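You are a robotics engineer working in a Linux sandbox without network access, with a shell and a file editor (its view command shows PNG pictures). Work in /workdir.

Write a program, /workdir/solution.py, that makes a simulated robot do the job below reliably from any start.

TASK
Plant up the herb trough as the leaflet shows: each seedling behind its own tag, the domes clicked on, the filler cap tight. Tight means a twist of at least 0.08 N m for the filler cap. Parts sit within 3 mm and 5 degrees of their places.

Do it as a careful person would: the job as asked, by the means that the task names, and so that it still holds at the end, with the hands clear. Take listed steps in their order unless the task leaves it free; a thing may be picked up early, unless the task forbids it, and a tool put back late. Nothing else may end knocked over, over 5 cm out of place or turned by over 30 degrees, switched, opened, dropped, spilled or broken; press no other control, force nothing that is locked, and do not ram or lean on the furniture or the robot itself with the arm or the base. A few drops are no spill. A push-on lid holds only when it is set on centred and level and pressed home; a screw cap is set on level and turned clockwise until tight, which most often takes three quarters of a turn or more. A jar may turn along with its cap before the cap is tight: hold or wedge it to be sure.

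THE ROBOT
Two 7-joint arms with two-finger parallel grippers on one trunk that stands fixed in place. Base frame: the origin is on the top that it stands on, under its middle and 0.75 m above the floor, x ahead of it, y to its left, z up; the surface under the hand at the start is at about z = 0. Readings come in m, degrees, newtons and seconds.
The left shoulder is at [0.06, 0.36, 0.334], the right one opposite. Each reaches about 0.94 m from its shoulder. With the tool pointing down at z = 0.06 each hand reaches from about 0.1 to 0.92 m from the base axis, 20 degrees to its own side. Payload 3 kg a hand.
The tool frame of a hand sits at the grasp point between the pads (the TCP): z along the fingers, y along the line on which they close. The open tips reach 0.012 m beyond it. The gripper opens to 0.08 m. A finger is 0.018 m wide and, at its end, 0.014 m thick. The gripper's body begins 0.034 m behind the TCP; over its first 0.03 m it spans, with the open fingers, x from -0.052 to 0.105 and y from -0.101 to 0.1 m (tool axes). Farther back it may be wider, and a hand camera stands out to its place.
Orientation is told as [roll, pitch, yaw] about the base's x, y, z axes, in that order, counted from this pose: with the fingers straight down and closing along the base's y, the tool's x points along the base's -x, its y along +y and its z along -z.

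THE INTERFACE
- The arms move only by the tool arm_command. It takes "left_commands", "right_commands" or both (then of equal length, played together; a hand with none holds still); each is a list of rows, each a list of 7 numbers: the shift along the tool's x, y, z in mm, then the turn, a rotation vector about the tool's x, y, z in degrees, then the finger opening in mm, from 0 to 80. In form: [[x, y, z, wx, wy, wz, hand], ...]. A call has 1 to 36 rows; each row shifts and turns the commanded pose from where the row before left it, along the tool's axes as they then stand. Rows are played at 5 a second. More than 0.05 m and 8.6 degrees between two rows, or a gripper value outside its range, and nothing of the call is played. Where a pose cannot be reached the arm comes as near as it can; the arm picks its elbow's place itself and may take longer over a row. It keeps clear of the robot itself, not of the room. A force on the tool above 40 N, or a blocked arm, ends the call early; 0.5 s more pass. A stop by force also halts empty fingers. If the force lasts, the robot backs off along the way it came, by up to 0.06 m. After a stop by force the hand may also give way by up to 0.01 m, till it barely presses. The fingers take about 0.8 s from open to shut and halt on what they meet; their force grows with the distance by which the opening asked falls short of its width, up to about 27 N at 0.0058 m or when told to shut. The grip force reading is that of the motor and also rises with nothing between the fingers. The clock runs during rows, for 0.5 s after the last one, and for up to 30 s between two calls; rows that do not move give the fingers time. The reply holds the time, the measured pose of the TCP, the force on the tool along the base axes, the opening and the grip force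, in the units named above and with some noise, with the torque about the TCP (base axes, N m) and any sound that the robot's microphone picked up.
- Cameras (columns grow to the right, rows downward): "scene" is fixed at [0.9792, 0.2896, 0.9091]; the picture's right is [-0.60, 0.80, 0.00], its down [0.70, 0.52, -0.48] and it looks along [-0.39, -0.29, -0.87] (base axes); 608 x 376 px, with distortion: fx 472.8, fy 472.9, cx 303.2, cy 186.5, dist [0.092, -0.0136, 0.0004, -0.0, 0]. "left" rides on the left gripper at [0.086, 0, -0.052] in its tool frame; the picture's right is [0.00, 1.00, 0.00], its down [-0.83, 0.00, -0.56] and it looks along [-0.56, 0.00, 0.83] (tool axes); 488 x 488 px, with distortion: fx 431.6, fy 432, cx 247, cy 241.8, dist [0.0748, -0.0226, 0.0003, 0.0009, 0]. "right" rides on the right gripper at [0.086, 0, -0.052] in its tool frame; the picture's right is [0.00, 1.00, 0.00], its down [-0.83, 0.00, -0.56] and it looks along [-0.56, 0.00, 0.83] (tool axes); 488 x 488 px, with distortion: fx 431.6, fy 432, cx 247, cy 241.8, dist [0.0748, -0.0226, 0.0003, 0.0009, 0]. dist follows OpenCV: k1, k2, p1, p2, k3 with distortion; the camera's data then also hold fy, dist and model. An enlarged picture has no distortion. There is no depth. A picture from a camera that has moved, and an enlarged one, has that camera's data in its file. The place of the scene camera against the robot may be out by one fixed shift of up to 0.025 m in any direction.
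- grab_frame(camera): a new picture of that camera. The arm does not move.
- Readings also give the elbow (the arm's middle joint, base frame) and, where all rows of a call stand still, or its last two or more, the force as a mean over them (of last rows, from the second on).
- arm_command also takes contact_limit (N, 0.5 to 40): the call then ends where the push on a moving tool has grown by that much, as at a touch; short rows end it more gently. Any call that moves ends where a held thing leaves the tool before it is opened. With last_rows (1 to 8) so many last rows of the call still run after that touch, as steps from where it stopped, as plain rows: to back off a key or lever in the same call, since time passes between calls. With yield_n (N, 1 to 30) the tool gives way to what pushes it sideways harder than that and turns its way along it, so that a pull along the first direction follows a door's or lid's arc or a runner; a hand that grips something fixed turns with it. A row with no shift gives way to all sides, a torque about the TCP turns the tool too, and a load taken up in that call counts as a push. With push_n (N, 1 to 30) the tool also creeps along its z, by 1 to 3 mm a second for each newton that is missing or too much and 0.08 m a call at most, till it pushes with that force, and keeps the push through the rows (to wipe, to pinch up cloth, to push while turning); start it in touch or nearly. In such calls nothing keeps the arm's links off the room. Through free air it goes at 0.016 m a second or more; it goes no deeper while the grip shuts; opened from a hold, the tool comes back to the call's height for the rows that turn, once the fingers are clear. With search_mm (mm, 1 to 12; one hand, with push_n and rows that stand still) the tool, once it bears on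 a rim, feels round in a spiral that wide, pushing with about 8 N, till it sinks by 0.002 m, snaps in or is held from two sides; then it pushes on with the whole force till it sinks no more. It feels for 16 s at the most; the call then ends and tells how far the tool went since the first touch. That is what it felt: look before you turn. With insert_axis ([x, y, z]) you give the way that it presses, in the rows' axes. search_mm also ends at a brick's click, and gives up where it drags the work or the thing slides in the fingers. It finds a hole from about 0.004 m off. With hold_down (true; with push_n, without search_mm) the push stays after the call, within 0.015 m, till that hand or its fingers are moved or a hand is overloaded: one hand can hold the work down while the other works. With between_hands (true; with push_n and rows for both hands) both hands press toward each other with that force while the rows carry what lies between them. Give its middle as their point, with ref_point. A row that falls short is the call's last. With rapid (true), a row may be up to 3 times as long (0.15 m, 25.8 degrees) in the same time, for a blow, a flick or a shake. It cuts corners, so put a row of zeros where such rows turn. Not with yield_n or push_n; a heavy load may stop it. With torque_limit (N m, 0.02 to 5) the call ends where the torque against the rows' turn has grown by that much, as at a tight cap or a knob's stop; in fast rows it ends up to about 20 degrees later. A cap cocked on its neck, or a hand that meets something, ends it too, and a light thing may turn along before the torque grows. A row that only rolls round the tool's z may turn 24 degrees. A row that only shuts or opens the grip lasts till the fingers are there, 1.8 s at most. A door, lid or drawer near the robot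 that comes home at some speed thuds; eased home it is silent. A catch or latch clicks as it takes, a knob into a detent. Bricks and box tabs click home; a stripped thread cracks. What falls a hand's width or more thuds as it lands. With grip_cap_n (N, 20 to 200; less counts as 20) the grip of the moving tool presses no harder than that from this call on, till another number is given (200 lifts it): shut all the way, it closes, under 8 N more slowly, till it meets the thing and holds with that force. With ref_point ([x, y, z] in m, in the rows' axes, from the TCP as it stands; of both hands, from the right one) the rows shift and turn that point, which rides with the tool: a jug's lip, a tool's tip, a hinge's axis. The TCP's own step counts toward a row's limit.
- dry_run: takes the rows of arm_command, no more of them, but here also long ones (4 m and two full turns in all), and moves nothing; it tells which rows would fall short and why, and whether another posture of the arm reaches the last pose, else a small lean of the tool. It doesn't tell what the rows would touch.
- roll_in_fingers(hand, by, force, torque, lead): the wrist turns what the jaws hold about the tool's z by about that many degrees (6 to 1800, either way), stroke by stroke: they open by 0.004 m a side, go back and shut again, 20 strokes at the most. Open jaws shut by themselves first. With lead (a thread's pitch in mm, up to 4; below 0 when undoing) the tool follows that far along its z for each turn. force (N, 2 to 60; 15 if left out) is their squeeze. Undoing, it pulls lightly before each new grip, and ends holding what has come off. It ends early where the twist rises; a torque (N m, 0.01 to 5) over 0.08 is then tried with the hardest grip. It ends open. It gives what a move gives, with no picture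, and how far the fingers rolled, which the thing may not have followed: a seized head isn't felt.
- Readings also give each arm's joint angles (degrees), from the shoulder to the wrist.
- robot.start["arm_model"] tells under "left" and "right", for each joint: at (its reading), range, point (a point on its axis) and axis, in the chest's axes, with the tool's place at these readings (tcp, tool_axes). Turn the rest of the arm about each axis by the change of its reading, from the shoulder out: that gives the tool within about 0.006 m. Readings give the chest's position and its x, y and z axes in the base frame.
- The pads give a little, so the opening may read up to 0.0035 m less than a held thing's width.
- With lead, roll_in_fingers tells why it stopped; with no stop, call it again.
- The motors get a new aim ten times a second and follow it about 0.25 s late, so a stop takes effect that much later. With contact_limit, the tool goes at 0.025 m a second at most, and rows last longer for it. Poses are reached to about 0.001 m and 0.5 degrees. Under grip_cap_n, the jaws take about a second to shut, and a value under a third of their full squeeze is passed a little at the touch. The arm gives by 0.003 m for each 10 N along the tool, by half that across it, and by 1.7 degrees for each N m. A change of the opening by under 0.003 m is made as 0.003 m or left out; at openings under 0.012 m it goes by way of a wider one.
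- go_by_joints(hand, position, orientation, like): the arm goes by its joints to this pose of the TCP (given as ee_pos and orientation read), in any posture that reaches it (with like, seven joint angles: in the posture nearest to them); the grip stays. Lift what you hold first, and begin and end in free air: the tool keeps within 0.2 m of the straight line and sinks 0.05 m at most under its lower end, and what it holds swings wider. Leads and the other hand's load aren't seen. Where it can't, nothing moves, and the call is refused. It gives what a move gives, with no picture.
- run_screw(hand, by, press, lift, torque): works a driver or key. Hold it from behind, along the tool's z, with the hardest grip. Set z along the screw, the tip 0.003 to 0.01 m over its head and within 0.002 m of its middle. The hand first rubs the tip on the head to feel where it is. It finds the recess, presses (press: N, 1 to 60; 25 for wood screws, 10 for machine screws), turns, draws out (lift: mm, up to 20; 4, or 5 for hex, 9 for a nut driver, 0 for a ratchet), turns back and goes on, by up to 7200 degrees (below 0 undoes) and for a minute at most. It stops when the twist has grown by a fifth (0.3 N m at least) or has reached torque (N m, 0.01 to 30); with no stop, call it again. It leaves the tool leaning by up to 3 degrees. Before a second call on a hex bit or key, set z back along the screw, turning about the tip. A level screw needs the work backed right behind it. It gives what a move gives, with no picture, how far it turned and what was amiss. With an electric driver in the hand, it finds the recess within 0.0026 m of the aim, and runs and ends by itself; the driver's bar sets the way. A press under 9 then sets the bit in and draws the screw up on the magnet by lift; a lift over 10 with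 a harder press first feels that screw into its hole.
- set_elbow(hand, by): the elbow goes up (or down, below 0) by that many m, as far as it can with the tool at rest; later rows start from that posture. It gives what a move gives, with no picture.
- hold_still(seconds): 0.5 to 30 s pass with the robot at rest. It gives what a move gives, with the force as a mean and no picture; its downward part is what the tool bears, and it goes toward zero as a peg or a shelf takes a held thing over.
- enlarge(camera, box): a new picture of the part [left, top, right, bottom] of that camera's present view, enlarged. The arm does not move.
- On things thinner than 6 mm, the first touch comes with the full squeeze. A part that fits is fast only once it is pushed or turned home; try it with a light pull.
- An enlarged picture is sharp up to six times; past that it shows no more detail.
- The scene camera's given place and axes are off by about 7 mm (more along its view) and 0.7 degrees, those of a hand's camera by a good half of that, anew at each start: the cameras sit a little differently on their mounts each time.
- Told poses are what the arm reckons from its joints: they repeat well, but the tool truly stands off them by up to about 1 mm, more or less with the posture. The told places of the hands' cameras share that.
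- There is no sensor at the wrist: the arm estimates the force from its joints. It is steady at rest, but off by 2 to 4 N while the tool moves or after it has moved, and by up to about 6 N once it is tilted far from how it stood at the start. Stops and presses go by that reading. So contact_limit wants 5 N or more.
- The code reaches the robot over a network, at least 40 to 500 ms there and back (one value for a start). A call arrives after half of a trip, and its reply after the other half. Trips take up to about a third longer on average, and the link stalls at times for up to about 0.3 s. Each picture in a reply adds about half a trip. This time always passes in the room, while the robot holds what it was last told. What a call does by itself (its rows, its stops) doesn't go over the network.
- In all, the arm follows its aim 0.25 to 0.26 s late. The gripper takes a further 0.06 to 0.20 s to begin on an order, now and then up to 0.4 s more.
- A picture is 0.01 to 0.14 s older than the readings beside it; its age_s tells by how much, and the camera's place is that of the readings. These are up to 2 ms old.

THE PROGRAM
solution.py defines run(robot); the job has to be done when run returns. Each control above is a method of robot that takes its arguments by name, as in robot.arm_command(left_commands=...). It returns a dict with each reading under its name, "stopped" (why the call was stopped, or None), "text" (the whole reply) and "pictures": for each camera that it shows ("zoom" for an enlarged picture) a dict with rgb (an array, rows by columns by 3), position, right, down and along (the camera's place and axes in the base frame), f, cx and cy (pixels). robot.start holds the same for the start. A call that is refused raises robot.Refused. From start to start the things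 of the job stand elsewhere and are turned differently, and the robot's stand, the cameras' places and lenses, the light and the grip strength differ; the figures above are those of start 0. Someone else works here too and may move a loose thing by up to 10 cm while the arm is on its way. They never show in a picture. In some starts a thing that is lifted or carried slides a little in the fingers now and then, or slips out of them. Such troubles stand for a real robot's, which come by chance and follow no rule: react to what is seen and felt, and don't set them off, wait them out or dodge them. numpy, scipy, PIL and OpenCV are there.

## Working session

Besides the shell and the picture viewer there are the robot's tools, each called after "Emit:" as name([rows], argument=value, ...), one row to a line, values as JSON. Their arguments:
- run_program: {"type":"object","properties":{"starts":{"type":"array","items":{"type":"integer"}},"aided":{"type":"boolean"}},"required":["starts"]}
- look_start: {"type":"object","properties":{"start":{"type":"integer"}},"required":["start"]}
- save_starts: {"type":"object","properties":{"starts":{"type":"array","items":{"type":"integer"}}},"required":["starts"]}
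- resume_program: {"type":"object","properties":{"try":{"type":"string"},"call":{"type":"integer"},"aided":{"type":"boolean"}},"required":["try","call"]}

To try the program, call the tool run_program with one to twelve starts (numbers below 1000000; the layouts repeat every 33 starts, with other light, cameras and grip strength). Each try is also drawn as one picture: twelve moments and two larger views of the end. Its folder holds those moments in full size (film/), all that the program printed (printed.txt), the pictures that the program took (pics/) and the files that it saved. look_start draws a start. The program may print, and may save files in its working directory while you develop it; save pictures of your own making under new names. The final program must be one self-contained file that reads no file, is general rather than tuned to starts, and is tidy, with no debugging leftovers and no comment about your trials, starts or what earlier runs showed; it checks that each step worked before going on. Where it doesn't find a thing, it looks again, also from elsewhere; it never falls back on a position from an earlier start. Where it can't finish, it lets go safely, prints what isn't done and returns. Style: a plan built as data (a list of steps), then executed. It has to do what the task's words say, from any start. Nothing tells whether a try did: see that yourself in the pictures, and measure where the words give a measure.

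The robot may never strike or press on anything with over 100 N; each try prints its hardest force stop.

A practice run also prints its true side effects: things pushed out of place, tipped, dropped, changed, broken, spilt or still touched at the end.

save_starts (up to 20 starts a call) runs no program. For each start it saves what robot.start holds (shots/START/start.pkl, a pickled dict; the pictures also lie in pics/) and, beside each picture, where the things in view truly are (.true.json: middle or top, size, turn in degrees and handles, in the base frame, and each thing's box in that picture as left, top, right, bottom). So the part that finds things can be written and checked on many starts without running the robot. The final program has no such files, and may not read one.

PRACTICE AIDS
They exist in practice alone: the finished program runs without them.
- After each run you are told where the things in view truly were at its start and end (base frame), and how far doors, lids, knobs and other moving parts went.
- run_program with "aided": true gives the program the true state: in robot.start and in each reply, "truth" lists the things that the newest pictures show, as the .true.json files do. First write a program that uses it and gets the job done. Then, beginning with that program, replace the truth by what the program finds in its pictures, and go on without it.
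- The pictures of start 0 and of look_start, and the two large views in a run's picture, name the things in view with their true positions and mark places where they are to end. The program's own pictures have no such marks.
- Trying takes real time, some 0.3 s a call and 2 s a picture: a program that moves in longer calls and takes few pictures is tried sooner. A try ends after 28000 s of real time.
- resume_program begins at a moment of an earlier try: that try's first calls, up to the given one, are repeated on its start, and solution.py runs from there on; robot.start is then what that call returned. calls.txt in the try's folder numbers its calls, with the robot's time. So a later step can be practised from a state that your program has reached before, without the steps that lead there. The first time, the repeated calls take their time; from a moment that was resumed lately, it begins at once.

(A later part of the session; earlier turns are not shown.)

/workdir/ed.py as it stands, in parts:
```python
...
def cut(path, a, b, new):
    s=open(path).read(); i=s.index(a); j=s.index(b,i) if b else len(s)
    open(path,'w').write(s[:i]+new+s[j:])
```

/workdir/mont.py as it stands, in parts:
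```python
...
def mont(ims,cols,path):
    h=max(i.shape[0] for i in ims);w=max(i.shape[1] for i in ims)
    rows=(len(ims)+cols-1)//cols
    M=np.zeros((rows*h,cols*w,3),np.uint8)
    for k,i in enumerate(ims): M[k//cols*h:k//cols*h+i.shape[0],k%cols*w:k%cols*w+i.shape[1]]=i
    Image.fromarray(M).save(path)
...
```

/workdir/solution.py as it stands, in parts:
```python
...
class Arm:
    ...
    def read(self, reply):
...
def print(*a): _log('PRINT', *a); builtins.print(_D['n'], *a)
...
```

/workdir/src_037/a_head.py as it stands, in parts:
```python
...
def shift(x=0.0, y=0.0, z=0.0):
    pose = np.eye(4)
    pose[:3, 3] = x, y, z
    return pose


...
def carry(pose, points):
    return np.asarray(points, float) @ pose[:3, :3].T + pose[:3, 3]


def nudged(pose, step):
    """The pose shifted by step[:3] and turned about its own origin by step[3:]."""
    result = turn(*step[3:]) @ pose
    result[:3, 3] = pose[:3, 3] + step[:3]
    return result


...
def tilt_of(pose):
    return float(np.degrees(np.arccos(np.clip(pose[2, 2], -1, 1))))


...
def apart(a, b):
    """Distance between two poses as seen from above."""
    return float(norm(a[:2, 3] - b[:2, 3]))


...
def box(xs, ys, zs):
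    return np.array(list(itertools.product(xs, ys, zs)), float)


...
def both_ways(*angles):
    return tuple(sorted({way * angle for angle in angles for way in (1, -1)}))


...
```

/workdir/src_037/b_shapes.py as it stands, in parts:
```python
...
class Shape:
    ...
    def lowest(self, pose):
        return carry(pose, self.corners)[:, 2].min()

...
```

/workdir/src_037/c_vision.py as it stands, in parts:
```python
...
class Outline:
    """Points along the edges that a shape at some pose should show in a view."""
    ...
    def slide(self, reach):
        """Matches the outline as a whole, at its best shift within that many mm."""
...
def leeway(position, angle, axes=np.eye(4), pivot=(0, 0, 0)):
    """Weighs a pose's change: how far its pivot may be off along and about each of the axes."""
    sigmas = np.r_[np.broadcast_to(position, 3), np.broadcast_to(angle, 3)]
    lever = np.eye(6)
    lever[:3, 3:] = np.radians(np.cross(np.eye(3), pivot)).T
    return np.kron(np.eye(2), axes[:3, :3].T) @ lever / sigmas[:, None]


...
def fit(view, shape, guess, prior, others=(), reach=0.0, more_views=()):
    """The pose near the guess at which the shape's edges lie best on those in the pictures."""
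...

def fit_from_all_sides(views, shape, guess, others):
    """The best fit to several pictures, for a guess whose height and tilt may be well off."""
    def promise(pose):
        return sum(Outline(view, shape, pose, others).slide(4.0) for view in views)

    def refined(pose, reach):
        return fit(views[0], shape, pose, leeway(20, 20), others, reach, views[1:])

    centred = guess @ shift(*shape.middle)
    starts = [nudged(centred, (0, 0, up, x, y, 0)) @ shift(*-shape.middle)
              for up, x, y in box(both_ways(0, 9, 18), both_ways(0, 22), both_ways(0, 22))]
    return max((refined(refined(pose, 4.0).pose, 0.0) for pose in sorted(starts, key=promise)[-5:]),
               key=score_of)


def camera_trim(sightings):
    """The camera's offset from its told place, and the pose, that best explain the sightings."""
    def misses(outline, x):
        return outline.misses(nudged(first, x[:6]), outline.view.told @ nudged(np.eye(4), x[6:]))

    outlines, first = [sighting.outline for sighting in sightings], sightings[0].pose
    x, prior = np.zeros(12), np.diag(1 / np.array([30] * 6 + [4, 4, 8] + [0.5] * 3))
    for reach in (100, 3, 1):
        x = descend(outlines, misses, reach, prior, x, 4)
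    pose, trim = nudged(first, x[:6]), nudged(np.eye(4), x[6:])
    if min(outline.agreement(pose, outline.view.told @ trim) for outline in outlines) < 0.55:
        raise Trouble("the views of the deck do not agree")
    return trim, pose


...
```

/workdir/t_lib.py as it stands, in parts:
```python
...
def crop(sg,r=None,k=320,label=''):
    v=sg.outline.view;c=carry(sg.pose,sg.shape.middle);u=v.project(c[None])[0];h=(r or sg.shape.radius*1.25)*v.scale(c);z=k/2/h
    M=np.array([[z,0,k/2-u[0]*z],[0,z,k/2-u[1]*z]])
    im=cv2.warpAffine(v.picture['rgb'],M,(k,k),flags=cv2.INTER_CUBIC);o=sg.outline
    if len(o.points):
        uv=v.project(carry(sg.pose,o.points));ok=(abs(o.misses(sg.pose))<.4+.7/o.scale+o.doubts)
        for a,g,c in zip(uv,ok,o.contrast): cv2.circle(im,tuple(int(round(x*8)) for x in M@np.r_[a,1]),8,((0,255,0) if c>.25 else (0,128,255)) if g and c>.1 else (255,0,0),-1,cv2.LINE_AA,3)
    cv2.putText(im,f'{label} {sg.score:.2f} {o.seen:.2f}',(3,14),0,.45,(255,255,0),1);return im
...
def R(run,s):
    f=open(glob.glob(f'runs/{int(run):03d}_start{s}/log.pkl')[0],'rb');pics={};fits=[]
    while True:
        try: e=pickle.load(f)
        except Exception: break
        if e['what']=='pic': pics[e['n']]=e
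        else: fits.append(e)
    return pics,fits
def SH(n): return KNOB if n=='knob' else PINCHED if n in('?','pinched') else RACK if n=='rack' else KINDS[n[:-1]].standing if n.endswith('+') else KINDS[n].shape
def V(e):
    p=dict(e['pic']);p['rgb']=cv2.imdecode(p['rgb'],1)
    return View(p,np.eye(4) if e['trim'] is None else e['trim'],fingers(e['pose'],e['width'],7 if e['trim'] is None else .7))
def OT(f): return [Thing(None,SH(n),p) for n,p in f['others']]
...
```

```bash
cd /workdir && cat l3.py mv.py t_lib.py res.sh; ls runs | tail -4; ls runs/037*/ ; python l3.py 37 57:105-175 | cut -c1-220
```

```text
"""l3.py run start:a-b ... compact log"""
import re,sys
for a in sys.argv[2:]:
    s,r=a.split(':');lo,hi=map(int,r.split('-'));n=0;out=[];best={}
    for l in open(f'runs/{int(sys.argv[1]):03d}_start{s}/log.txt'):
        m=re.match(r'    (\d+) |  (?:fit|held) (\d+)',l)
        if m: n=int(m[1] or m[2])
        if not lo<=n<=hi or l.startswith(('  held','> take','> sight','> choose','> fit_p')) or 'every row' in l: continue
        l=re.sub(r' +',' ',l.strip()).replace('[ ','[').replace(' ]',']')
        l=re.sub(r'stopped in row (\d+) \(\w+ hand\): the force on the tool changed by as much as was asked',r'TOUCH\1',l)
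        l=re.sub(r'; the commanded pose.*|stops so far: \d+| g[\d.]+| ty-?\d+| n\d+| t\d+ r\d+|\(.*, .*\)','',l).replace("{'contact_limit': ",'{').replace('arm_ ','').replace('. ',' ').replace('.]',']')
        if l.startswith('fit'):
            m=re.match(r'fit (\d+ \D+) ([\d.]+)',l);k=m[1]
            if k in best:
                if float(m[2])>=best[k][0]: out[best[k][1]]=l;best[k][0]=float(m[2])
                continue
            best[k]=[float(m[2]),len(out)]
        out.append(l)
    print('==',a);print('\n'.join(x[:170] for x in out))
"""mv.py run start:a-b start:n,n ..."""
from t_lib import *
import sys,os
ims=[];k=float(os.environ.get('K',.75))
for a in sys.argv[2:]:
    s,ns=a.split(':');pics,fits=R(sys.argv[1],s)
    ns=[n for part in ns.split(',') for n in pics if int(part.split('-')[0])<=n<=int(part.split('-')[-1])]
    for n in ns:
        im=cv2.resize(V(pics[n]).picture['rgb'],None,fx=k,fy=k,interpolation=cv2.INTER_AREA);best={}
        for f in fits:
            if f['n']==n and f['score']>=best.get(f['shape'],f)['score']: best[f['shape']]=f
        for f in best.values(): draw(im,refit(pics,f),k)
        cv2.putText(im,f"{s}/{n} "+' '.join(f"{a[-4:]}{f['score']:.2f}" for a,f in best.items()),(3,14),0,.5,(255,255,0),1);ims.append(im)
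mont(ims,min(len(ims),int(1960/488/k)),'v/a.png')
import pickle,time,types
exec(''.join(open('src/'+f).read() for f in ('a_head.py','b_shapes.py','c_vision.py')))
from mont import mont
np.set_printoptions(precision=2,suppress=True,linewidth=170)
def L(s,r='011'): return pickle.load(open(f'runs/{r}_start{s}/log.pkl','rb'))
SS=(0,2,5,9,13,21,22,28)
def fingers(pose,width,m):
    out=[]
    for s in(-1,1):
        y=width/2
        pts=np.vstack([box((-9-m,9+m),(y-m,y+14+m),(12+m,)),box((-12-m,12+m),(y-m,y+25+m),(-22,-34))])*(1,s,1)
        out.append(Solid(carry(pose,pts)))
    return out
def view_of(e,trim=None): return View(e['pic'],np.eye(4) if trim is None else trim,fingers(e['pose'],e['width'],8 if trim is None else 1.5))
def shape_of(n):
    if 'leaflet' in n: return None
    for k,s in (('trough',TROUGH),('deck',DECK),('cap',CAP),('wick',POT),('seedling',SEEDLING),('dome',DOME)):
        if k in n: return s
    if 'tag' in n: return KINDS[n].standing
def true_pose(t):
    s=shape_of(t['name']);c=np.array(t['centre'])*1000
    return shift(*c)@turn(z=t['yaw'])@shift(*-s.middle)
def draw(im,sg,k=1):
    o=sg.outline
    if not len(o.points): return
    uv=o.view.project(carry(sg.pose,o.points));ok=(abs(o.misses(sg.pose))<.4+.7/o.scale)&(o.contrast>.2)
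    for a,g in zip(uv,ok): cv2.circle(im,tuple(int(round(((x+.5)*k-.5)*8)) for x in a),7,(0,255,0) if g else (255,0,0),-1,cv2.LINE_AA,3)
import json
from mont import load
def start_entries(s):
    st=load(s);out=[]
    for side in('left','right'):
        r,p,y=st[side+'_orientation'];pose=shift(*(1000*np.array(st[side+'_ee_pos'])))@turn(z=y)@turn(y=p)@turn(x=r)@DOWN
        out.append(dict(tag='start',side=side,pic=st['pictures'][side],pose=pose,width=80,truth=json.load(open(f'shots/{s}/pics/000_{side}.true.json'))['things']))
    return out

def kind_of(n):
    if 'leaflet' in n: return 'leaflet'
    return {'herb trough':'trough','pot deck':'deck','wick pot':'pot','clear dome':'dome'}.get(n,n)
from tab import T
def crop(sg,r=None,k=320,label=''):
    v=sg.outline.view;c=carry(sg.pose,sg.shape.middle);u=v.project(c[None])[0];h=(r or sg.shape.radius*1.25)*v.scale(c);z=k/2/h
    M=np.array([[z,0,k/2-u[0]*z],[0,z,k/2-u[1]*z]])
    im=cv2.warpAffine(v.picture['rgb'],M,(k,k),flags=cv2.INTER_CUBIC);o=sg.outline
    if len(o.points):
        uv=v.project(carry(sg.pose,o.points));ok=(abs(o.misses(sg.pose))<.4+.7/o.scale+o.doubts)
        for a,g,c in zip(uv,ok,o.contrast): cv2.circle(im,tuple(int(round(x*8)) for x in M@np.r_[a,1]),8,((0,255,0) if c>.25 else (0,128,255)) if g and c>.1 else (255,0,0),-1,cv2.LINE_AA,3)
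    cv2.putText(im,f'{label} {sg.score:.2f} {o.seen:.2f}',(3,14),0,.45,(255,255,0),1);return im
import glob
def R(run,s):
    f=open(glob.glob(f'runs/{int(run):03d}_start{s}/log.pkl')[0],'rb');pics={};fits=[]
    while True:
        try: e=pickle.load(f)
        except Exception: break
        if e['what']=='pic': pics[e['n']]=e
        else: fits.append(e)
    return pics,fits
def SH(n): return KNOB if n=='knob' else PINCHED if n in('?','pinched') else RACK if n=='rack' else KINDS[n[:-1]].standing if n.endswith('+') else KINDS[n].shape
def V(e):
    p=dict(e['pic']);p['rgb']=cv2.imdecode(p['rgb'],1)
    return View(p,np.eye(4) if e['trim'] is None else e['trim'],fingers(e['pose'],e['width'],7 if e['trim'] is None else .7))
def OT(f): return [Thing(None,SH(n),p) for n,p in f['others']]
def refit(pics,f): return fit(V(pics[f['n']]),SH(f['shape']),f['guess'],f['prior'],OT(f),f['reach'])
def climb(mk,par,cases,steps=(.4,.2,.2,.1)):
    def val(p):
        sh=mk(**p);tot=0
        for v,g,pr,o in cases:
            s=fit(v,sh,g,pr,o);m=s.outline.misses(s.pose)
            tot+=np.mean(np.clip(s.outline.contrast/.3,0,1)*np.exp(-(m/(.3+s.outline.doubts/2))**2))
        return tot/len(cases)
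    best=val(par);print(best)
    for st in steps:
        for k in par:
            for d in(st,-st):
                moved=False
                while True:
                    q={**par,k:round(par[k]+d,2)};b=val(q)
                    if b<=best+5e-4: break
                    par,best,moved=q,b,True
                if moved: break
        print(round(best,3),par)
    return mk(**par)
exec(open('src/d_arm.py').read()+open('src/e_job.py').read())
def held_test(run,s,quiet=False):
    pics,fits=R(run,s);seen=set();out=[];arm=None
    for f in fits:
        if f['ctx']=='sight_load' and f['n'] not in seen:
            seen.add(f['n']);e=pics[f['n']];nm=[t for t in e['things'] if t[3]=='held'][0][0]
            if arm is None or arm.load is None or arm.load.kind.name!=nm or f['n']-last>6 or e['side']!=pics[last]['side']: arm=types.SimpleNamespace(grasp=inv(e['pose'])@f['guess'],load=Thing(KINDS[nm],KINDS[nm].shape))
            arm.pose=e['pose'];arm.width=e['width'];last=f['n'];v=V(e);arm.load.pose=arm.pose@arm.grasp
            try: Job.sight_load(types.SimpleNamespace(scene=Scene()),arm,v)
            except Trouble as t: out.append((f['n'],nm,None,0,None));continue
            c=carry(arm.load.pose,arm.load.shape.middle);q=[t for t in e['truth'] if kind_of(t['name'])==nm]
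            err=min([c-np.array(t['centre'])*1000 for t in q],key=norm) if q else np.zeros(3)
            sg=fit(v,PINCHED if arm.load.shape is SEEDLING else arm.load.shape,arm.load.pose,leeway(.01,.01))
            out.append((f['n'],nm,err,sg.score,sg))
    return out
import io
def _statics():
    d = {'k' + n: k for n, k in KINDS.items()}
    d.update({'s' + n: k.shape for n, k in KINDS.items()}); d.update({'t' + n: k.standing for n, k in KINDS.items() if k.standing}); d['rack'] = RACK
    return d
class _Up(pickle.Unpickler):
    def persistent_load(s, n): return _statics()[n]
def job_at(run,s,i,n=None):
    st=_Up(open(f'runs/{int(run):03d}_start{s}/state{i}.pkl','rb')).load()
    robot=types.SimpleNamespace(start=st['start'],Refused=KeyboardInterrupt,dry_run=lambda **k:{'text':''})
    job=Job(robot);job.call_on=lambda a:a
    while len(job.scene.things)<len(st['things']): job.scene.things.append(Thing(None,None))
    for t,v in zip(job.scene.things,st['things']): vars(t).update(v)
    vars(job.scene).update(st['scene'])
    for k,v in st['arms'].items(): vars(job.arms[{'left':0,'right':1}.get(k,k)]).update(v)
    if n:
        e=R(run,s)[0];e=e[min(k for k in e if k>=n)]
        for t,v in zip(job.scene.things,e['things']): t.shape,t.pose,t.state=SH(v[1]),v[2],v[3]
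    return job
#!/bin/sh
# res.sh run start step [stop] [extra.py]: dev build that resumes at that step
cd /workdir; d=$(ls -d runs/$(printf %03d $1)_start$2)
./build.sh dev $5
python - <<PY
import base64
b=open('$d/state$3.pkl','rb').read()
open('solution.py','a').write(f"import base64\n_D['blob']=base64.b64decode({base64.b64encode(b)!r})\n_D['stop']=${4:-99}\n")
PY
echo $d; grep "^STEP $3 " $d/log.txt
037_start58
037_start62
037_start64
037_start65
runs/037_start34/:
calls.txt
film
film.png
log.pkl
log.txt
pics
printed.txt
solution.py
state0.pkl
state1.pkl
state10.pkl
state11.pkl
state12.pkl
state13.pkl
state2.pkl
state3.pkl
state4.pkl
state5.pkl
state6.pkl
state7.pkl
state8.pkl
state9.pkl
statec104.pkl
statec126.pkl
statec13.pkl
statec148.pkl
statec175.pkl
statec204.pkl
statec229.pkl
statec251.pkl
statec280.pkl
statec302.pkl
statec328.pkl
statec358.pkl
statec46.pkl
statec82.pkl

runs/037_start39/:
calls.txt
film
film.png
log.pkl
log.txt
pics
printed.txt
solution.py
state0.pkl
state1.pkl
state10.pkl
state11.pkl
state12.pkl
state13.pkl
state2.pkl
state3.pkl
state4.pkl
state5.pkl
state6.pkl
state7.pkl
state8.pkl
state9.pkl
statec101.pkl
statec12.pkl
statec123.pkl
statec145.pkl
statec173.pkl
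statec198.pkl
statec231.pkl
statec265.pkl
statec289.pkl
statec317.pkl
statec345.pkl
statec371.pkl
statec45.pkl
statec79.pkl

runs/037_start41/:
calls.txt
film
film.png
log.pkl
log.txt
pics
printed.txt
solution.py
state0.pkl
state1.pkl
state10.pkl
state11.pkl
state12.pkl
state13.pkl
state2.pkl
state3.pkl
state4.pkl
state5.pkl
state6.pkl
state7.pkl
state8.pkl
state9.pkl
statec122.pkl
statec13.pkl
statec144.pkl
statec166.pkl
statec193.pkl
statec220.pkl
statec246.pkl
statec269.pkl
statec296.pkl
statec318.pkl
statec344.pkl
statec368.pkl
statec46.pkl
statec87.pkl
statec98.pkl

runs/037_start49/:
calls.txt
film
film.png
log.pkl
log.txt
pics
printed.txt
solution.py
state0.pkl
state1.pkl
state10.pkl
state11.pkl
state12.pkl
state13.pkl
state2.pkl
state3.pkl
state4.pkl
state5.pkl
state6.pkl
state7.pkl
state8.pkl
state9.pkl
statec106.pkl
statec128.pkl
statec13.pkl
statec150.pkl
statec180.pkl
statec191.pkl
statec226.pkl
statec254.pkl
statec276.pkl
statec304.pkl
statec326.pkl
statec350.pkl
statec374.pkl
statec49.pkl
statec84.pkl

runs/037_start50/:
calls.txt
film
film.png
log.pkl
log.txt
pics
printed.txt
solution.py
state0.pkl
state1.pkl
state10.pkl
state11.pkl
state12.pkl
state13.pkl
state2.pkl
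state3.pkl
state4.pkl
state5.pkl
state6.pkl
state7.pkl
state8.pkl
state9.pkl
statec104.pkl
statec126.pkl
statec13.pkl
statec148.pkl
statec170.pkl
statec199.pkl
statec226.pkl
statec250.pkl
statec272.pkl
statec295.pkl
statec317.pkl
statec345.pkl
statec369.pkl
statec42.pkl
statec69.pkl

runs/037_start53/:
calls.txt
film
film.png
log.pkl
log.txt
pics
printed.txt
solution.py
state0.pkl
state1.pkl
state10.pkl
state11.pkl
state12.pkl
state13.pkl
state2.pkl
state3.pkl
state4.pkl
state5.pkl
state6.pkl
state7.pkl
state8.pkl
state9.pkl
statec106.pkl
statec128.pkl
statec150.pkl
statec173.pkl
statec199.pkl
statec21.pkl
statec225.pkl
statec250.pkl
statec275.pkl
statec298.pkl
statec325.pkl
statec355.pkl
statec376.pkl
statec402.pkl
statec48.pkl
statec72.pkl

runs/037_start56/:
calls.txt
film
film.png
log.pkl
log.txt
pics
printed.txt
solution.py
state0.pkl
state1.pkl
state10.pkl
state11.pkl
state12.pkl
state13.pkl
state2.pkl
state3.pkl
state4.pkl
state5.pkl
state6.pkl
state7.pkl
state8.pkl
state9.pkl
statec113.pkl
statec135.pkl
statec157.pkl
statec184.pkl
statec212.pkl
statec239.pkl
statec24.pkl
statec264.pkl
statec291.pkl
statec315.pkl
statec340.pkl
statec366.pkl
statec57.pkl
statec91.pkl

runs/037_start57/:
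calls.txt
film
film.png
log.pkl
log.txt
pics
printed.txt
solution.py
state0.pkl
state1.pkl
state2.pkl
state3.pkl
state4.pkl
statec105.pkl
statec12.pkl
statec123.pkl
statec150.pkl
statec172.pkl
statec193.pkl
statec214.pkl
statec236.pkl
statec257.pkl
statec277.pkl
statec296.pkl
statec47.pkl
statec83.pkl

runs/037_start58/:
calls.txt
film
film.png
log.pkl
log.txt
pics
printed.txt
solution.py
state0.pkl
state1.pkl
state10.pkl
state11.pkl
state12.pkl
state13.pkl
state2.pkl
state3.pkl
state4.pkl
state5.pkl
state6.pkl
state7.pkl
state8.pkl
state9.pkl
statec108.pkl
statec13.pkl
statec130.pkl
statec152.pkl
statec164.pkl
statec208.pkl
statec238.pkl
statec269.pkl
statec291.pkl
statec314.pkl
statec336.pkl
statec360.pkl
statec386.pkl
statec51.pkl
statec86.pkl

runs/037_start62/:
calls.txt
film
film.png
log.pkl
log.txt
pics
printed.txt
solution.py
state0.pkl
state1.pkl
state10.pkl
state11.pkl
state12.pkl
state13.pkl
state2.pkl
state3.pkl
state4.pkl
state5.pkl
state6.pkl
state7.pkl
state8.pkl
state9.pkl
statec104.pkl
statec126.pkl
statec13.pkl
statec148.pkl
statec175.pkl
statec216.pkl
statec256.pkl
statec279.pkl
statec304.pkl
statec326.pkl
statec352.pkl
statec378.pkl
statec47.pkl
statec82.pkl

runs/037_start64/:
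calls.txt
film
film.png
log.pkl
log.txt
pics
printed.txt
solution.py
state0.pkl
state1.pkl
state10.pkl
state11.pkl
state12.pkl
state13.pkl
state2.pkl
state3.pkl
state4.pkl
state5.pkl
state6.pkl
state7.pkl
state8.pkl
state9.pkl
statec103.pkl
statec125.pkl
statec13.pkl
statec147.pkl
statec178.pkl
statec207.pkl
statec234.pkl
statec258.pkl
statec282.pkl
statec309.pkl
statec335.pkl
statec359.pkl
statec46.pkl
statec81.pkl

runs/037_start65/:
calls.txt
film
film.png
log.pkl
log.txt
pics
printed.txt
solution.py
state0.pkl
state1.pkl
state10.pkl
state11.pkl
state12.pkl
state13.pkl
state2.pkl
state3.pkl
state4.pkl
state5.pkl
state6.pkl
state7.pkl
state8.pkl
state9.pkl
statec103.pkl
statec12.pkl
statec125.pkl
statec147.pkl
statec174.pkl
statec201.pkl
statec226.pkl
statec250.pkl
statec277.pkl
statec301.pkl
statec326.pkl
statec352.pkl
statec46.pkl
statec81.pkl
== 57:105-175
fit 105 deck 0.93 0.42 [513 -57.2 60.9] y90.0 l[-0 0] d [-0.1 -0.1 0]
fit 105 pot 1.00 1.00 [504.7 -146.8 22] y90.0 l[0.5 -0.4] d [-0.2 0.4 -0.4]
STEP 3 pot call 105
SAVE c105
106 r 21 [588.9 -341.9 236.9] [0.2 34.4 1.8] F [-0.6 -3.4 -3] w79.6 j-21
> inspect pot
> pick right pot at45.5 lean0
110 r 19 [545.3 -343 118.6] [-0.2 0.2 45.5] F [0.8 -1.7 1.6] w65.6 j-15
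fit 111 pot 0.93 1.00 [545.4 -343.6 5.8] y42.9 l[-0.2 0.3] d [-0 -0 0]
112 r 9 {8} [544.8 -343.8 86.6] [0.1 -0.3 45.5] F [-0.5 -0.2 -0.9] w65.6 j-15
fit 113 pot 0.84 1.00 [545.3 -342.9 5.2] y44.7 l[0.2 0.1] d [-0.1 0 0]
114 r 7 {8} [545.4 -343.1 63.1] [0.1 -0.3 45.5] F [-1.1 -1.3 -0.1] w65.6 j-13
115 r 3 [545.3 -343.2 63.2] [0.3 -0.6 45.6] F [-1.2 -1.1 -0.1] w47.4 j-12
116 r 6 {30} [544.9 -343.9 84.7] [0.3 -0.6 45.6] F [0.3 -2.6 -0.7] w47.4 j-14
117 r 3 [544.8 -343.8 107.6] [0.3 -0.6 45.6] F [0.3 -2.3 0.1] w47.4 j-16
fit 118 pot 0.86 0.81 [545.1 -342.8 49.5] y45.6 l[0.7 0.1] d [-0.2 0.1 -0.3]
> set_in right pot
119 r 22 [545.4 -341.8 167.7] [0.6 -0.5 46] F [-1.2 -1.5 0.1] w23.6 j-17 stopped in row 5 (right hand): the held thing left the tool
PRINT pot: stopped in row 5 (right hand): the held thing left the tool
> recover
120 r 4 [545.1 -341.4 218.1] [0.5 -0.5 45.9] F [-0.1 -1.6 -0.2] w0.0 j-17
fit 121 pot 0.10 0.57 [544.8 -340.5 162.7] y45.9 l[0.8 0.4] d [-0 -0 0.2]
122 r 14 [546.8 -33.4 248.6] [0.4 34.3 33.9] F [0.9 -2.6 -0.7] w79.7 j-2
fit 123 deck 1.00 0.85 [512.9 -57 60.9] y90.0 l[0 0] d [-0.1 0.1 0.1]
SAVE c123
124 r 14 [587.2 -338 237] [-0.1 34.4 2.3] F [-1.6 -2.3 -0.9] w79.7 j-17
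scene pot None
missing ['pot']
126 r 9 [471.2 -342.2 323.2] [-0.2 14.3 2.3] F [-0.7 -2.4 0] w79.7 j-16
missing ['pot']
128 r 9 [586.5 -338.6 408.4] [0.5 34 2.8] F [-1.1 -2 -1.8] w79.7 j-17
scene pot [553.5 -197.6 21.1] y1.2 l[79.9 1.6]
130 r 12 [591.7 -183.3 235.8] [-0.1 34.7 18.4] F [0 -2.5 -1.2] w79.7 j-12
scene pot None
missing ['pot']
132 r 9 [483.2 -219.9 322.5] [0.1 13.9 18.5] F [0 -1.8 -0.3] w79.7 j-11
scene pot [559.2 -202.5 26.9] y-18.7 l[67.7 -22.9]
> inspect pot
134 r 12 [612.8 -188.7 193.6] [0 45.2 29.9] F [0.4 -2.8 -1.8] w79.7 j-9
136 r 27 [562.2 -268.8 173.4] [-0.1 -0.2 105.3] F [0.5 -0.5 -0.1] w79.7 j-0
138 r 33 [521 -195.8 174.2] [0 0.3 -44.4] F [-0.2 -3 -0.3] w79.7 j-4
140 r 22 [531.8 -234.8 286.4] [-0.5 19.9 29.7] F [1.6 -2.4 -0.2] w79.7 j-3
fit 135 pot 0.28 1.00 [565.8 -205.6 22.7] y-8.4 l[49.6 -36.2] d [1 -0.5 0.4]
> pick right pot at45.5 lean15
144 r 36 [526.2 -294.1 91.1] [9.9 51.3 -94.7] F [-0.7 -4.1 1] w65.6 j-13
145 r 9 [526.3 -298.4 76.6] [-0.6 56.6 -108.7] F [0.4 -2.3 0.4] w65.6 j-13
fit 146 pot 0.27 0.92 [558.8 -197.1 18.4] y-110.1 l[67.2 -24.6] d [-0.4 5.4 -2.1]
PRINT pot: the pot is not where it was
> recover
147 r 3 [513.1 -337.5 104.8] [-0.7 56.6 -109.3] F [1.8 -1.4 -0.6] w65.6 j-16
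148 r 36 [541.9 -69.1 231.6] [-3.7 24.8 16.4] F [-0.7 -2.7 -2.8] w79.7 j0
149 r 12 [546 -33.5 248.3] [0 34.1 34.1] F [-0.8 -2.7 -1.3] w79.7 j1
fit 150 deck 1.00 0.85 [512.8 -56.8 61] y90.0 l[0 0] d [-0.1 0.3 0.1]
SAVE c150
151 r 19 [674.8 -444.8 242.7] [-0.5 24.2 -8.1] F [-0.9 -1.7 1.7] w79.7 j-15
> inspect pot
> pick right pot at45.5 lean0
155 r 18 [670.5 -444.5 118.4] [-0.3 -0.2 39.8] F [0.2 -1.3 -0.8] w65.6 j-8
fit 156 pot 0.87 1.00 [671.3 -444.7 5.4] y40.6 l[-0.2 0.2] d [-0.1 -0 0]
157 r 9 {8} [671.9 -444.6 85.7] [0.1 0.1 39.3] F [-0.3 -3 -0.5] w65.6 j-7
fit 158 pot 0.80 1.00 [671.5 -444.6 5.4] y41.6 l[-0.1 0] d [0.1 0.1 0.4]
159 r 6 {8} [671.4 -444.3 63.1] [0.1 0.1 39.3] F [0 -1.2 0.3] w65.6 j-7
160 r 3 [671.4 -444.6 63.3] [-0.2 0.4 39.3] F [-0.3 -0.8 -0.2] w48.6 j-7
161 r 6 {30} [671.2 -444.3 85.8] [-0.2 0.4 39.3] F [0.8 -2.3 0.6] w48.6 j-7
162 r 3 [670.9 -444.5 109] [-0.2 0.4 39.3] F [0.5 -3.2 -0.7] w48.6 j-8
fit 163 pot 0.66 0.84 [671.1 -444.1 51] y39.3 l[-0.1 -0.1] d [0.5 0.5 -0.3]
> set_in right pot
164 r 27 [506 -77.6 144.9] [-0.2 0.4 59.4] F [0.6 -0.7 -1.3] w48.6 j8
fit 165 pot 0.67 0.85 [506.1 -77.4 86.8] y59.5 l[0 -0.1] d [-0.1 -0 -0]
fit 165 deck 1.00 0.34 [512.8 -57 60.9] y90.0 l[0 0] d [0 -0.3 -0.1]
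166 r 3 [505 -77.3 123.5] [-0.2 0.4 59.9] F [0.6 -1.3 -0.2] w48.6 j8
fit 167 pot 0.66 0.85 [505 -76.8 65.4] y60.0 l[0.1 -0] d [0 0.1 -3]
fit 167 deck 1.00 0.27 [512.8 -56.9 60.9] y90.0 l[0 0] d [-0 0.1 -0]
168 r 12 {7} [504.5 -77.5 87.8] [-0.2 0.4 59.9] F [0 -1.9 -0.2] w48.6 j5
169 r 9 {6} [505.3 -76.8 79.5] [-0.2 0.3 59.9] F [0.8 -3.1 0.1] w48.6 j5
170 r 3 [504.8 -77.1 78.3] [-0.2 0.3 59.9] F [0.6 -2.4 -0.6] w58.7 j5
171 r 4 [504.7 -77.7 138] [-0.2 0.3 59.9] F [0.1 -2.7 0.4] w58.7 j6
> check_seated right pot pot
fit 172 deck 0.98 0.38 [512.8 -57 60.8] y90.0 l[0 0] d [0 -0.1 -0.1]
fit 172 pot 0.89 0.91 [504.9 -76.9 21.8] y89.9 l[0.1 0.2] d [0.1 0.1 -0.5]
STEP 4 pot call 172
SAVE c172
173 r 19 [598.7 -188 235.9] [0 34.2 18] F [1.4 -2.8 -2.1] w79.7 j-3
scene pot None
missing ['pot']
175 r 9 [489.1 -223.4 323.2] [0.2 14.2 17.7] F [-0.6 -1 0.4] w79.7 j-3
scene pot [559 -202.4 27.3] y-19.1 l[66.9 -23.1]
> inspect pot
```

```bash
cd /workdir && K=1 python mv.py 37 57:135-141
```

```text
(no output)
```

View /workdir/v/a.png

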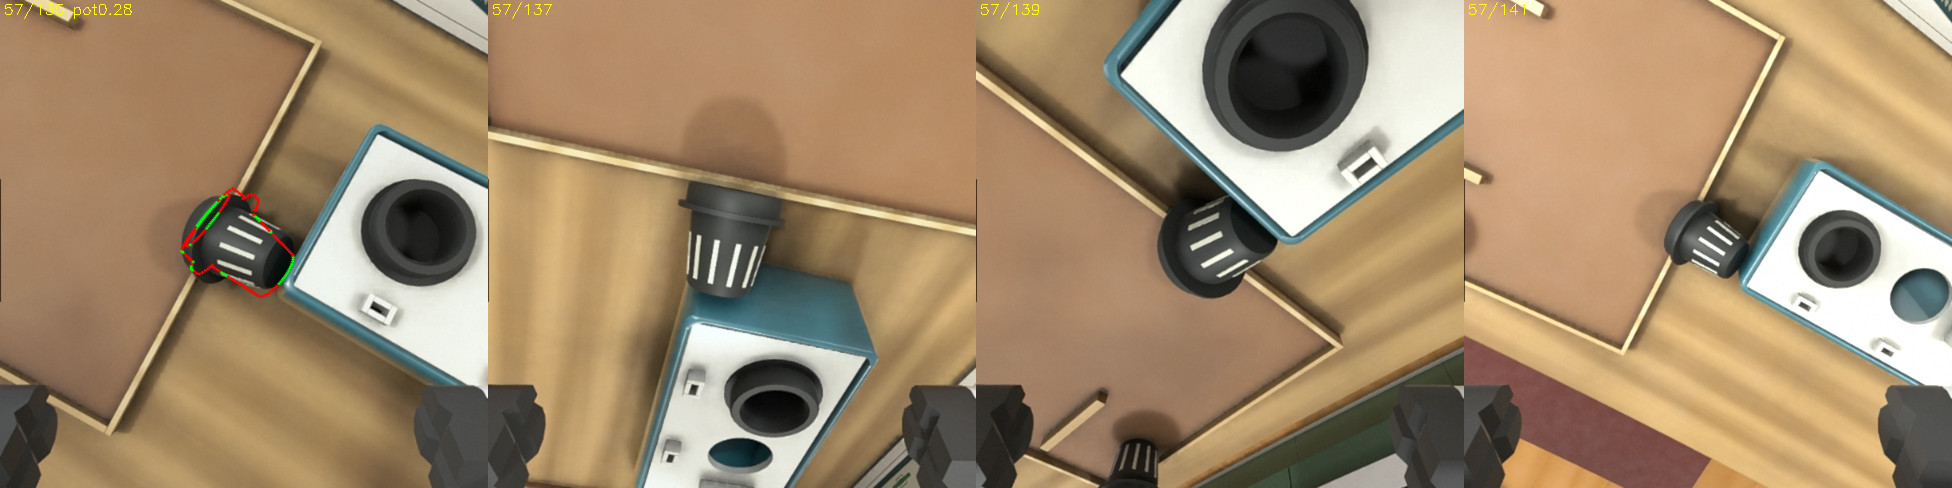

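```bash
cd /workdir; cat cfg.py; cat x_cfg.py | cut -c1-260
```

```text
"""cfg.py "{start: dict(only=,drops=,share=)}" -> x_cfg.py"""
import sys,pickle
c=eval(sys.argv[1]);by={str(list(pickle.load(open(f'shots/{s}/start.pkl','rb'))['right_ee_pos'])):v for s,v in c.items()}
assert len(by)==len(c)
open('x_cfg.py','w').write(open('x_drop.py').read()+f"_D['by']={by!r}\n")

# forced drops: _D['drops'] = {step index: tip angle}, _D['only'] = steps to run; _D['by'] = {start key: settings}
_set_in = Job.set_in
def _set_in2(job, arm, step, spin, bias):
    i = [k for k, s in enumerate(PLAN) if s is step][0]
    rng = np.random.default_rng([i, _D.get('seed', 0), int(1e4 * job.robot.start['left_ee_pos'][0])])
    if i not in _D['drops'] or rng.random() > _D.get('p', 1): return _set_in(job, arm, step, spin, bias)
    tip = _D['drops'].pop(i); share = rng.uniform(*_D.get('share', (0.05, 0.85)))
    def move(*goals):
        del arm.move
        route = arm.route(goals, 30.0, ease=True); k = int(share * len(route)); lo = max(0, k - 22)
        if lo: arm.play(route[:lo])
        route = (route[lo:] + route[-1:] * 8)[:36]; c = arm.commands(arm.pose, route)
        for row in list(c.values())[0][k - lo:k - lo + 4]: row[6] = min(80.0, float(arm.width) + tip)
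        print(f'DEV DROP {i} {share:.2f}')
        arm.read(arm.robot.arm_command(**c))
        if arm.stopped: raise Trouble(arm.stopped)
        if tip < 15: raise Trouble('dropped')
        arm.move(goals[-1])
    arm.move = move
    return _set_in(job, arm, step, spin, bias)
Job.set_in = _set_in2
_co = Job.carry_out
def _co2(job, step):
    i = [k for k, s in enumerate(PLAN) if s is step][0]
    if 'by' in _D:
        cfg = _D.pop('by')[str(list(job.robot.start['right_ee_pos']))]
        if 'blob' in _D: cfg.pop('drops')
        _D.update(cfg)
    if 'only' in _D and i not in _D['only']: return True
    return _co(job, step) or (i > 4 or i == 1) and (print('FAILED', i) or True)
Job.carry_out = _co2
ATTEMPTS = 5
_D['by']={'[0.6612, -0.0447, 0.261]': {'only': (0, 1, 2, 3, 4, 5, 6, 7, 8, 9, 10), 'drops': {5: 12, 6: 12, 7: 12, 8: 12, 9: 12, 10: 12}, 'share': (0.1, 0.9)}, '[0.5411, -0.1309, 0.3197]': {'only': (0, 2, 3, 4, 5, 6, 7, 8, 9, 10), 'drops': {5: 12, 6: 12, 7: 12,
```

```bash
cd /workdir && python - <<'E'
import glob,re,collections
c=collections.Counter();tot=0
for d in sorted(glob.glob('runs/*_start*')):
    try: p=open(d+'/printed.txt').read(); s=open(d+'/solution.py').read()
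    except: continue
    if 'forced drops' in s or "_D['blob']=" in s or 'class Job' not in s: continue
    tot+=1
    l=[x for x in p.splitlines() if 'left the tool' in x or 'slipped out' in x]
    if l: print(d[5:],[x[:28] for x in l], p.strip().splitlines()[-1][:40])
print(tot)
E
cat t_why.py; cat t_sv.py; cat ed.py
```

```text
022_start2 ['55 deck: stopped in row 23 ('] 81 Not done: deck, filler cap, pot, pot,
025_start14 ['146 pot: stopped in row 3 (r'] 548 Not done: dome
025_start18 ['187 chive seedling: stopped '] 341 Not done: chive seedling, red kale s
025_start19 ['158 basil seedling: the basi'] 409 All done.
025_start7 ['37 deck: stopped in row 14 ('] 417 All done.
032_start11 ['43 deck: stopped in row 3 (r'] 522 All done.
032_start13 ['95 pot: stopped in row 13 (r'] 401 All done.
032_start9 ['340 dome: stopped in row 11 '] 411 All done.
037_start50 ['39 deck: the deck has slippe'] 395 All done.
037_start53 ['45 deck: the deck has slippe', '371 dome: stopped in row 5 ('] 428 All done.
037_start57 ['119 pot: stopped in row 5 (r'] 316 Not done: pot, basil seedling, chive
56
from t_lib import *
import sys
def why(job,thing,hold,pose=None,op=0):
    pose=thing.pose if pose is None else pose;rows=[]
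    for arm,lean in itertools.product(job.arms,hold.leans):
        for spin in hold.spins or level_spins(pose):
            tool=pose@hold.tool(spin,lean);tilt=tilt_of(tool@DOWN)
            if tilt>80: continue
            rooms=[(min(clearance(p,hand_boxes(hold.openings[op]),carry(o.pose,o.shape.skin)) for p in (tool, tool @ shift(z=-25), tool @ shift(z=-55), shift(z=40) @ tool)),o.kind.name) for o in job.scene.known(thing)]
            r=min(rooms)
            print(f"   {arm.side} at{hold.at[2]} lean{lean} strain{arm.strain(tool):.2f} wt{arm.wrist_turn(tool):.0f} tilt{tilt:.0f} low{carry(tool, BODY_CORNERS)[:, 2].min():.0f} room{r[0]:.1f} {r[1]} wr{norm(job.scene.obstacles(thing)-arm.wrist(tool),axis=1).min():.0f}")
if __name__=='__main__':
  for s,c,n,nm in ((10,'c166',166,'basil seedling'),(10,'c211',211,'chive seedling'),(16,'c174',174,'chive tag'),(17,'c98',98,'basil tag')):
    c=min((f.split('state')[1][:-4] for f in glob.glob(f'runs/033_start{s}/statec*')),key=lambda x:abs(int(x[1:])-n))
    job=job_at(33,s,c);thing=[t for t in job.scene.things if t.kind.name==nm][0];h=[p for p in PLAN if p.part==nm][0].handling
    print(s,c,nm,thing.pose[:3,3],tilt_of(thing.pose),[p[:2,3] for p in job.scene.free_spots(thing)])
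    for hold in [h.passing]+list(h.shifting[:1] if 'tag' in nm else []): why(job,thing,hold)
from t_lib import *
import sys
from multiprocessing import Pool
def one(a):
    run,s=a;pics,_=R(run,s);ns=sorted(pics)[:5];sc=Scene();t0=time.time()
    sc.take_in(*[V(pics[n]) for n in ns]);tr=[t for n in ns for t in pics[n]['truth']];bad=[]
    for t in sc.known():
        if t is sc.leaflet: continue
        c=carry(t.pose,t.kind.shape.middle);q=[norm((c-np.array(x['centre'])*1000)[:2]) for x in tr if kind_of(x['name'])==t.kind.name]
        if min(q,default=99)>16: bad.append((t.kind.name,round(min(q,default=99))))
    return f'{run}/{s} {time.time()-t0:.0f}s missing {[t.kind.name for t in sc.missing()]} bad {bad}'
cv2.setNumThreads(1)
with Pool(2) as p:
    for r in p.imap(one,[(25,s) for s in (0,2,4,7,10,11,12,13,14,15,18,19)]+[(22,s) for s in (8,9,21,22)]): print(r)
A,B,C,D,E=('/workdir/src/'+n for n in ('a_head.py','b_shapes.py','c_vision.py','d_arm.py','e_job.py'))
def sub(path, old, new, count=1):
    s=open(path).read()
    assert old in s, (path, old[:60])
    open(path,'w').write(s.replace(old,new,count))
def cut(path, a, b, new):
    s=open(path).read(); i=s.index(a); j=s.index(b,i) if b else len(s)
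    open(path,'w').write(s[:i]+new+s[j:])
```

```bash
cd /workdir && python - <<'E'
from ed import *
cut(C,'def fit_from_all_sides','def camera_trim','''def fit_from_all_sides(views, shape, guess, others):
    """The best fit to several pictures, for a guess whose height and turn may be well off."""
    def promise(pose):
        return sum(Outline(view, shape, pose, others).slide(reach) for view in views)

    def refined(pose, within):
        return fit(views[0], shape, pose, leeway(20, 20), others, within, views[1:])

    centred, sightings = guess @ shift(*shape.middle), []
    slight_turns = box(both_ways(0, 22), both_ways(0, 22), (0,))
    any_turns = Rotation.random(300, 0).as_rotvec(degrees=True)
    for reach, ups, turns in ((4.0, (0, 9, 18), slight_turns), (7.0, (0, 14), any_turns)):
        starts = [nudged(centred, (0, 0, up, *angles)) @ shift(*-shape.middle)
                  for up in both_ways(*ups) for angles in turns]
        sightings += [refined(refined(pose, reach).pose, 0.0)
                      for pose in sorted(starts, key=promise)[-5:]]
        if max(map(score_of, sightings)) > 0.7:
            break
    return max(sightings, key=score_of)


''')
E
cat > t_g.py <<'E'
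from t_lib import *
import sys
run,s,n=map(int,sys.argv[1:4])
pics,fits=R(run,s);ns=[k for k in sorted(pics) if k>=n][:4];f=[f for f in fits if f['n']==n][0]
g=min((t for t in pics[n]['things'] if t[1]==f['shape'] and t[2] is not None),key=lambda t:apart(t[2],f['guess']))[2]
t0=time.time();vs=[V(pics[k]) for k in ns];sg=fit_from_all_sides(vs,SH(f['shape']),g,OT(f))
print(time.time()-t0,sg.score,carry(sg.pose,sg.shape.middle),tilt_of(sg.pose),sg.shape.lowest(sg.pose))
mont([crop(fit(v,sg.shape,sg.pose,leeway(.01,.01),OT(f))) for v in vs],4,'v/a.png')
E
python t_g.py 37 57 135
```

```text
22.131150245666504 0.7183806485064493 [ 553.1  -225.49   33.07] 116.70624165434629 0.09255630454131847
```

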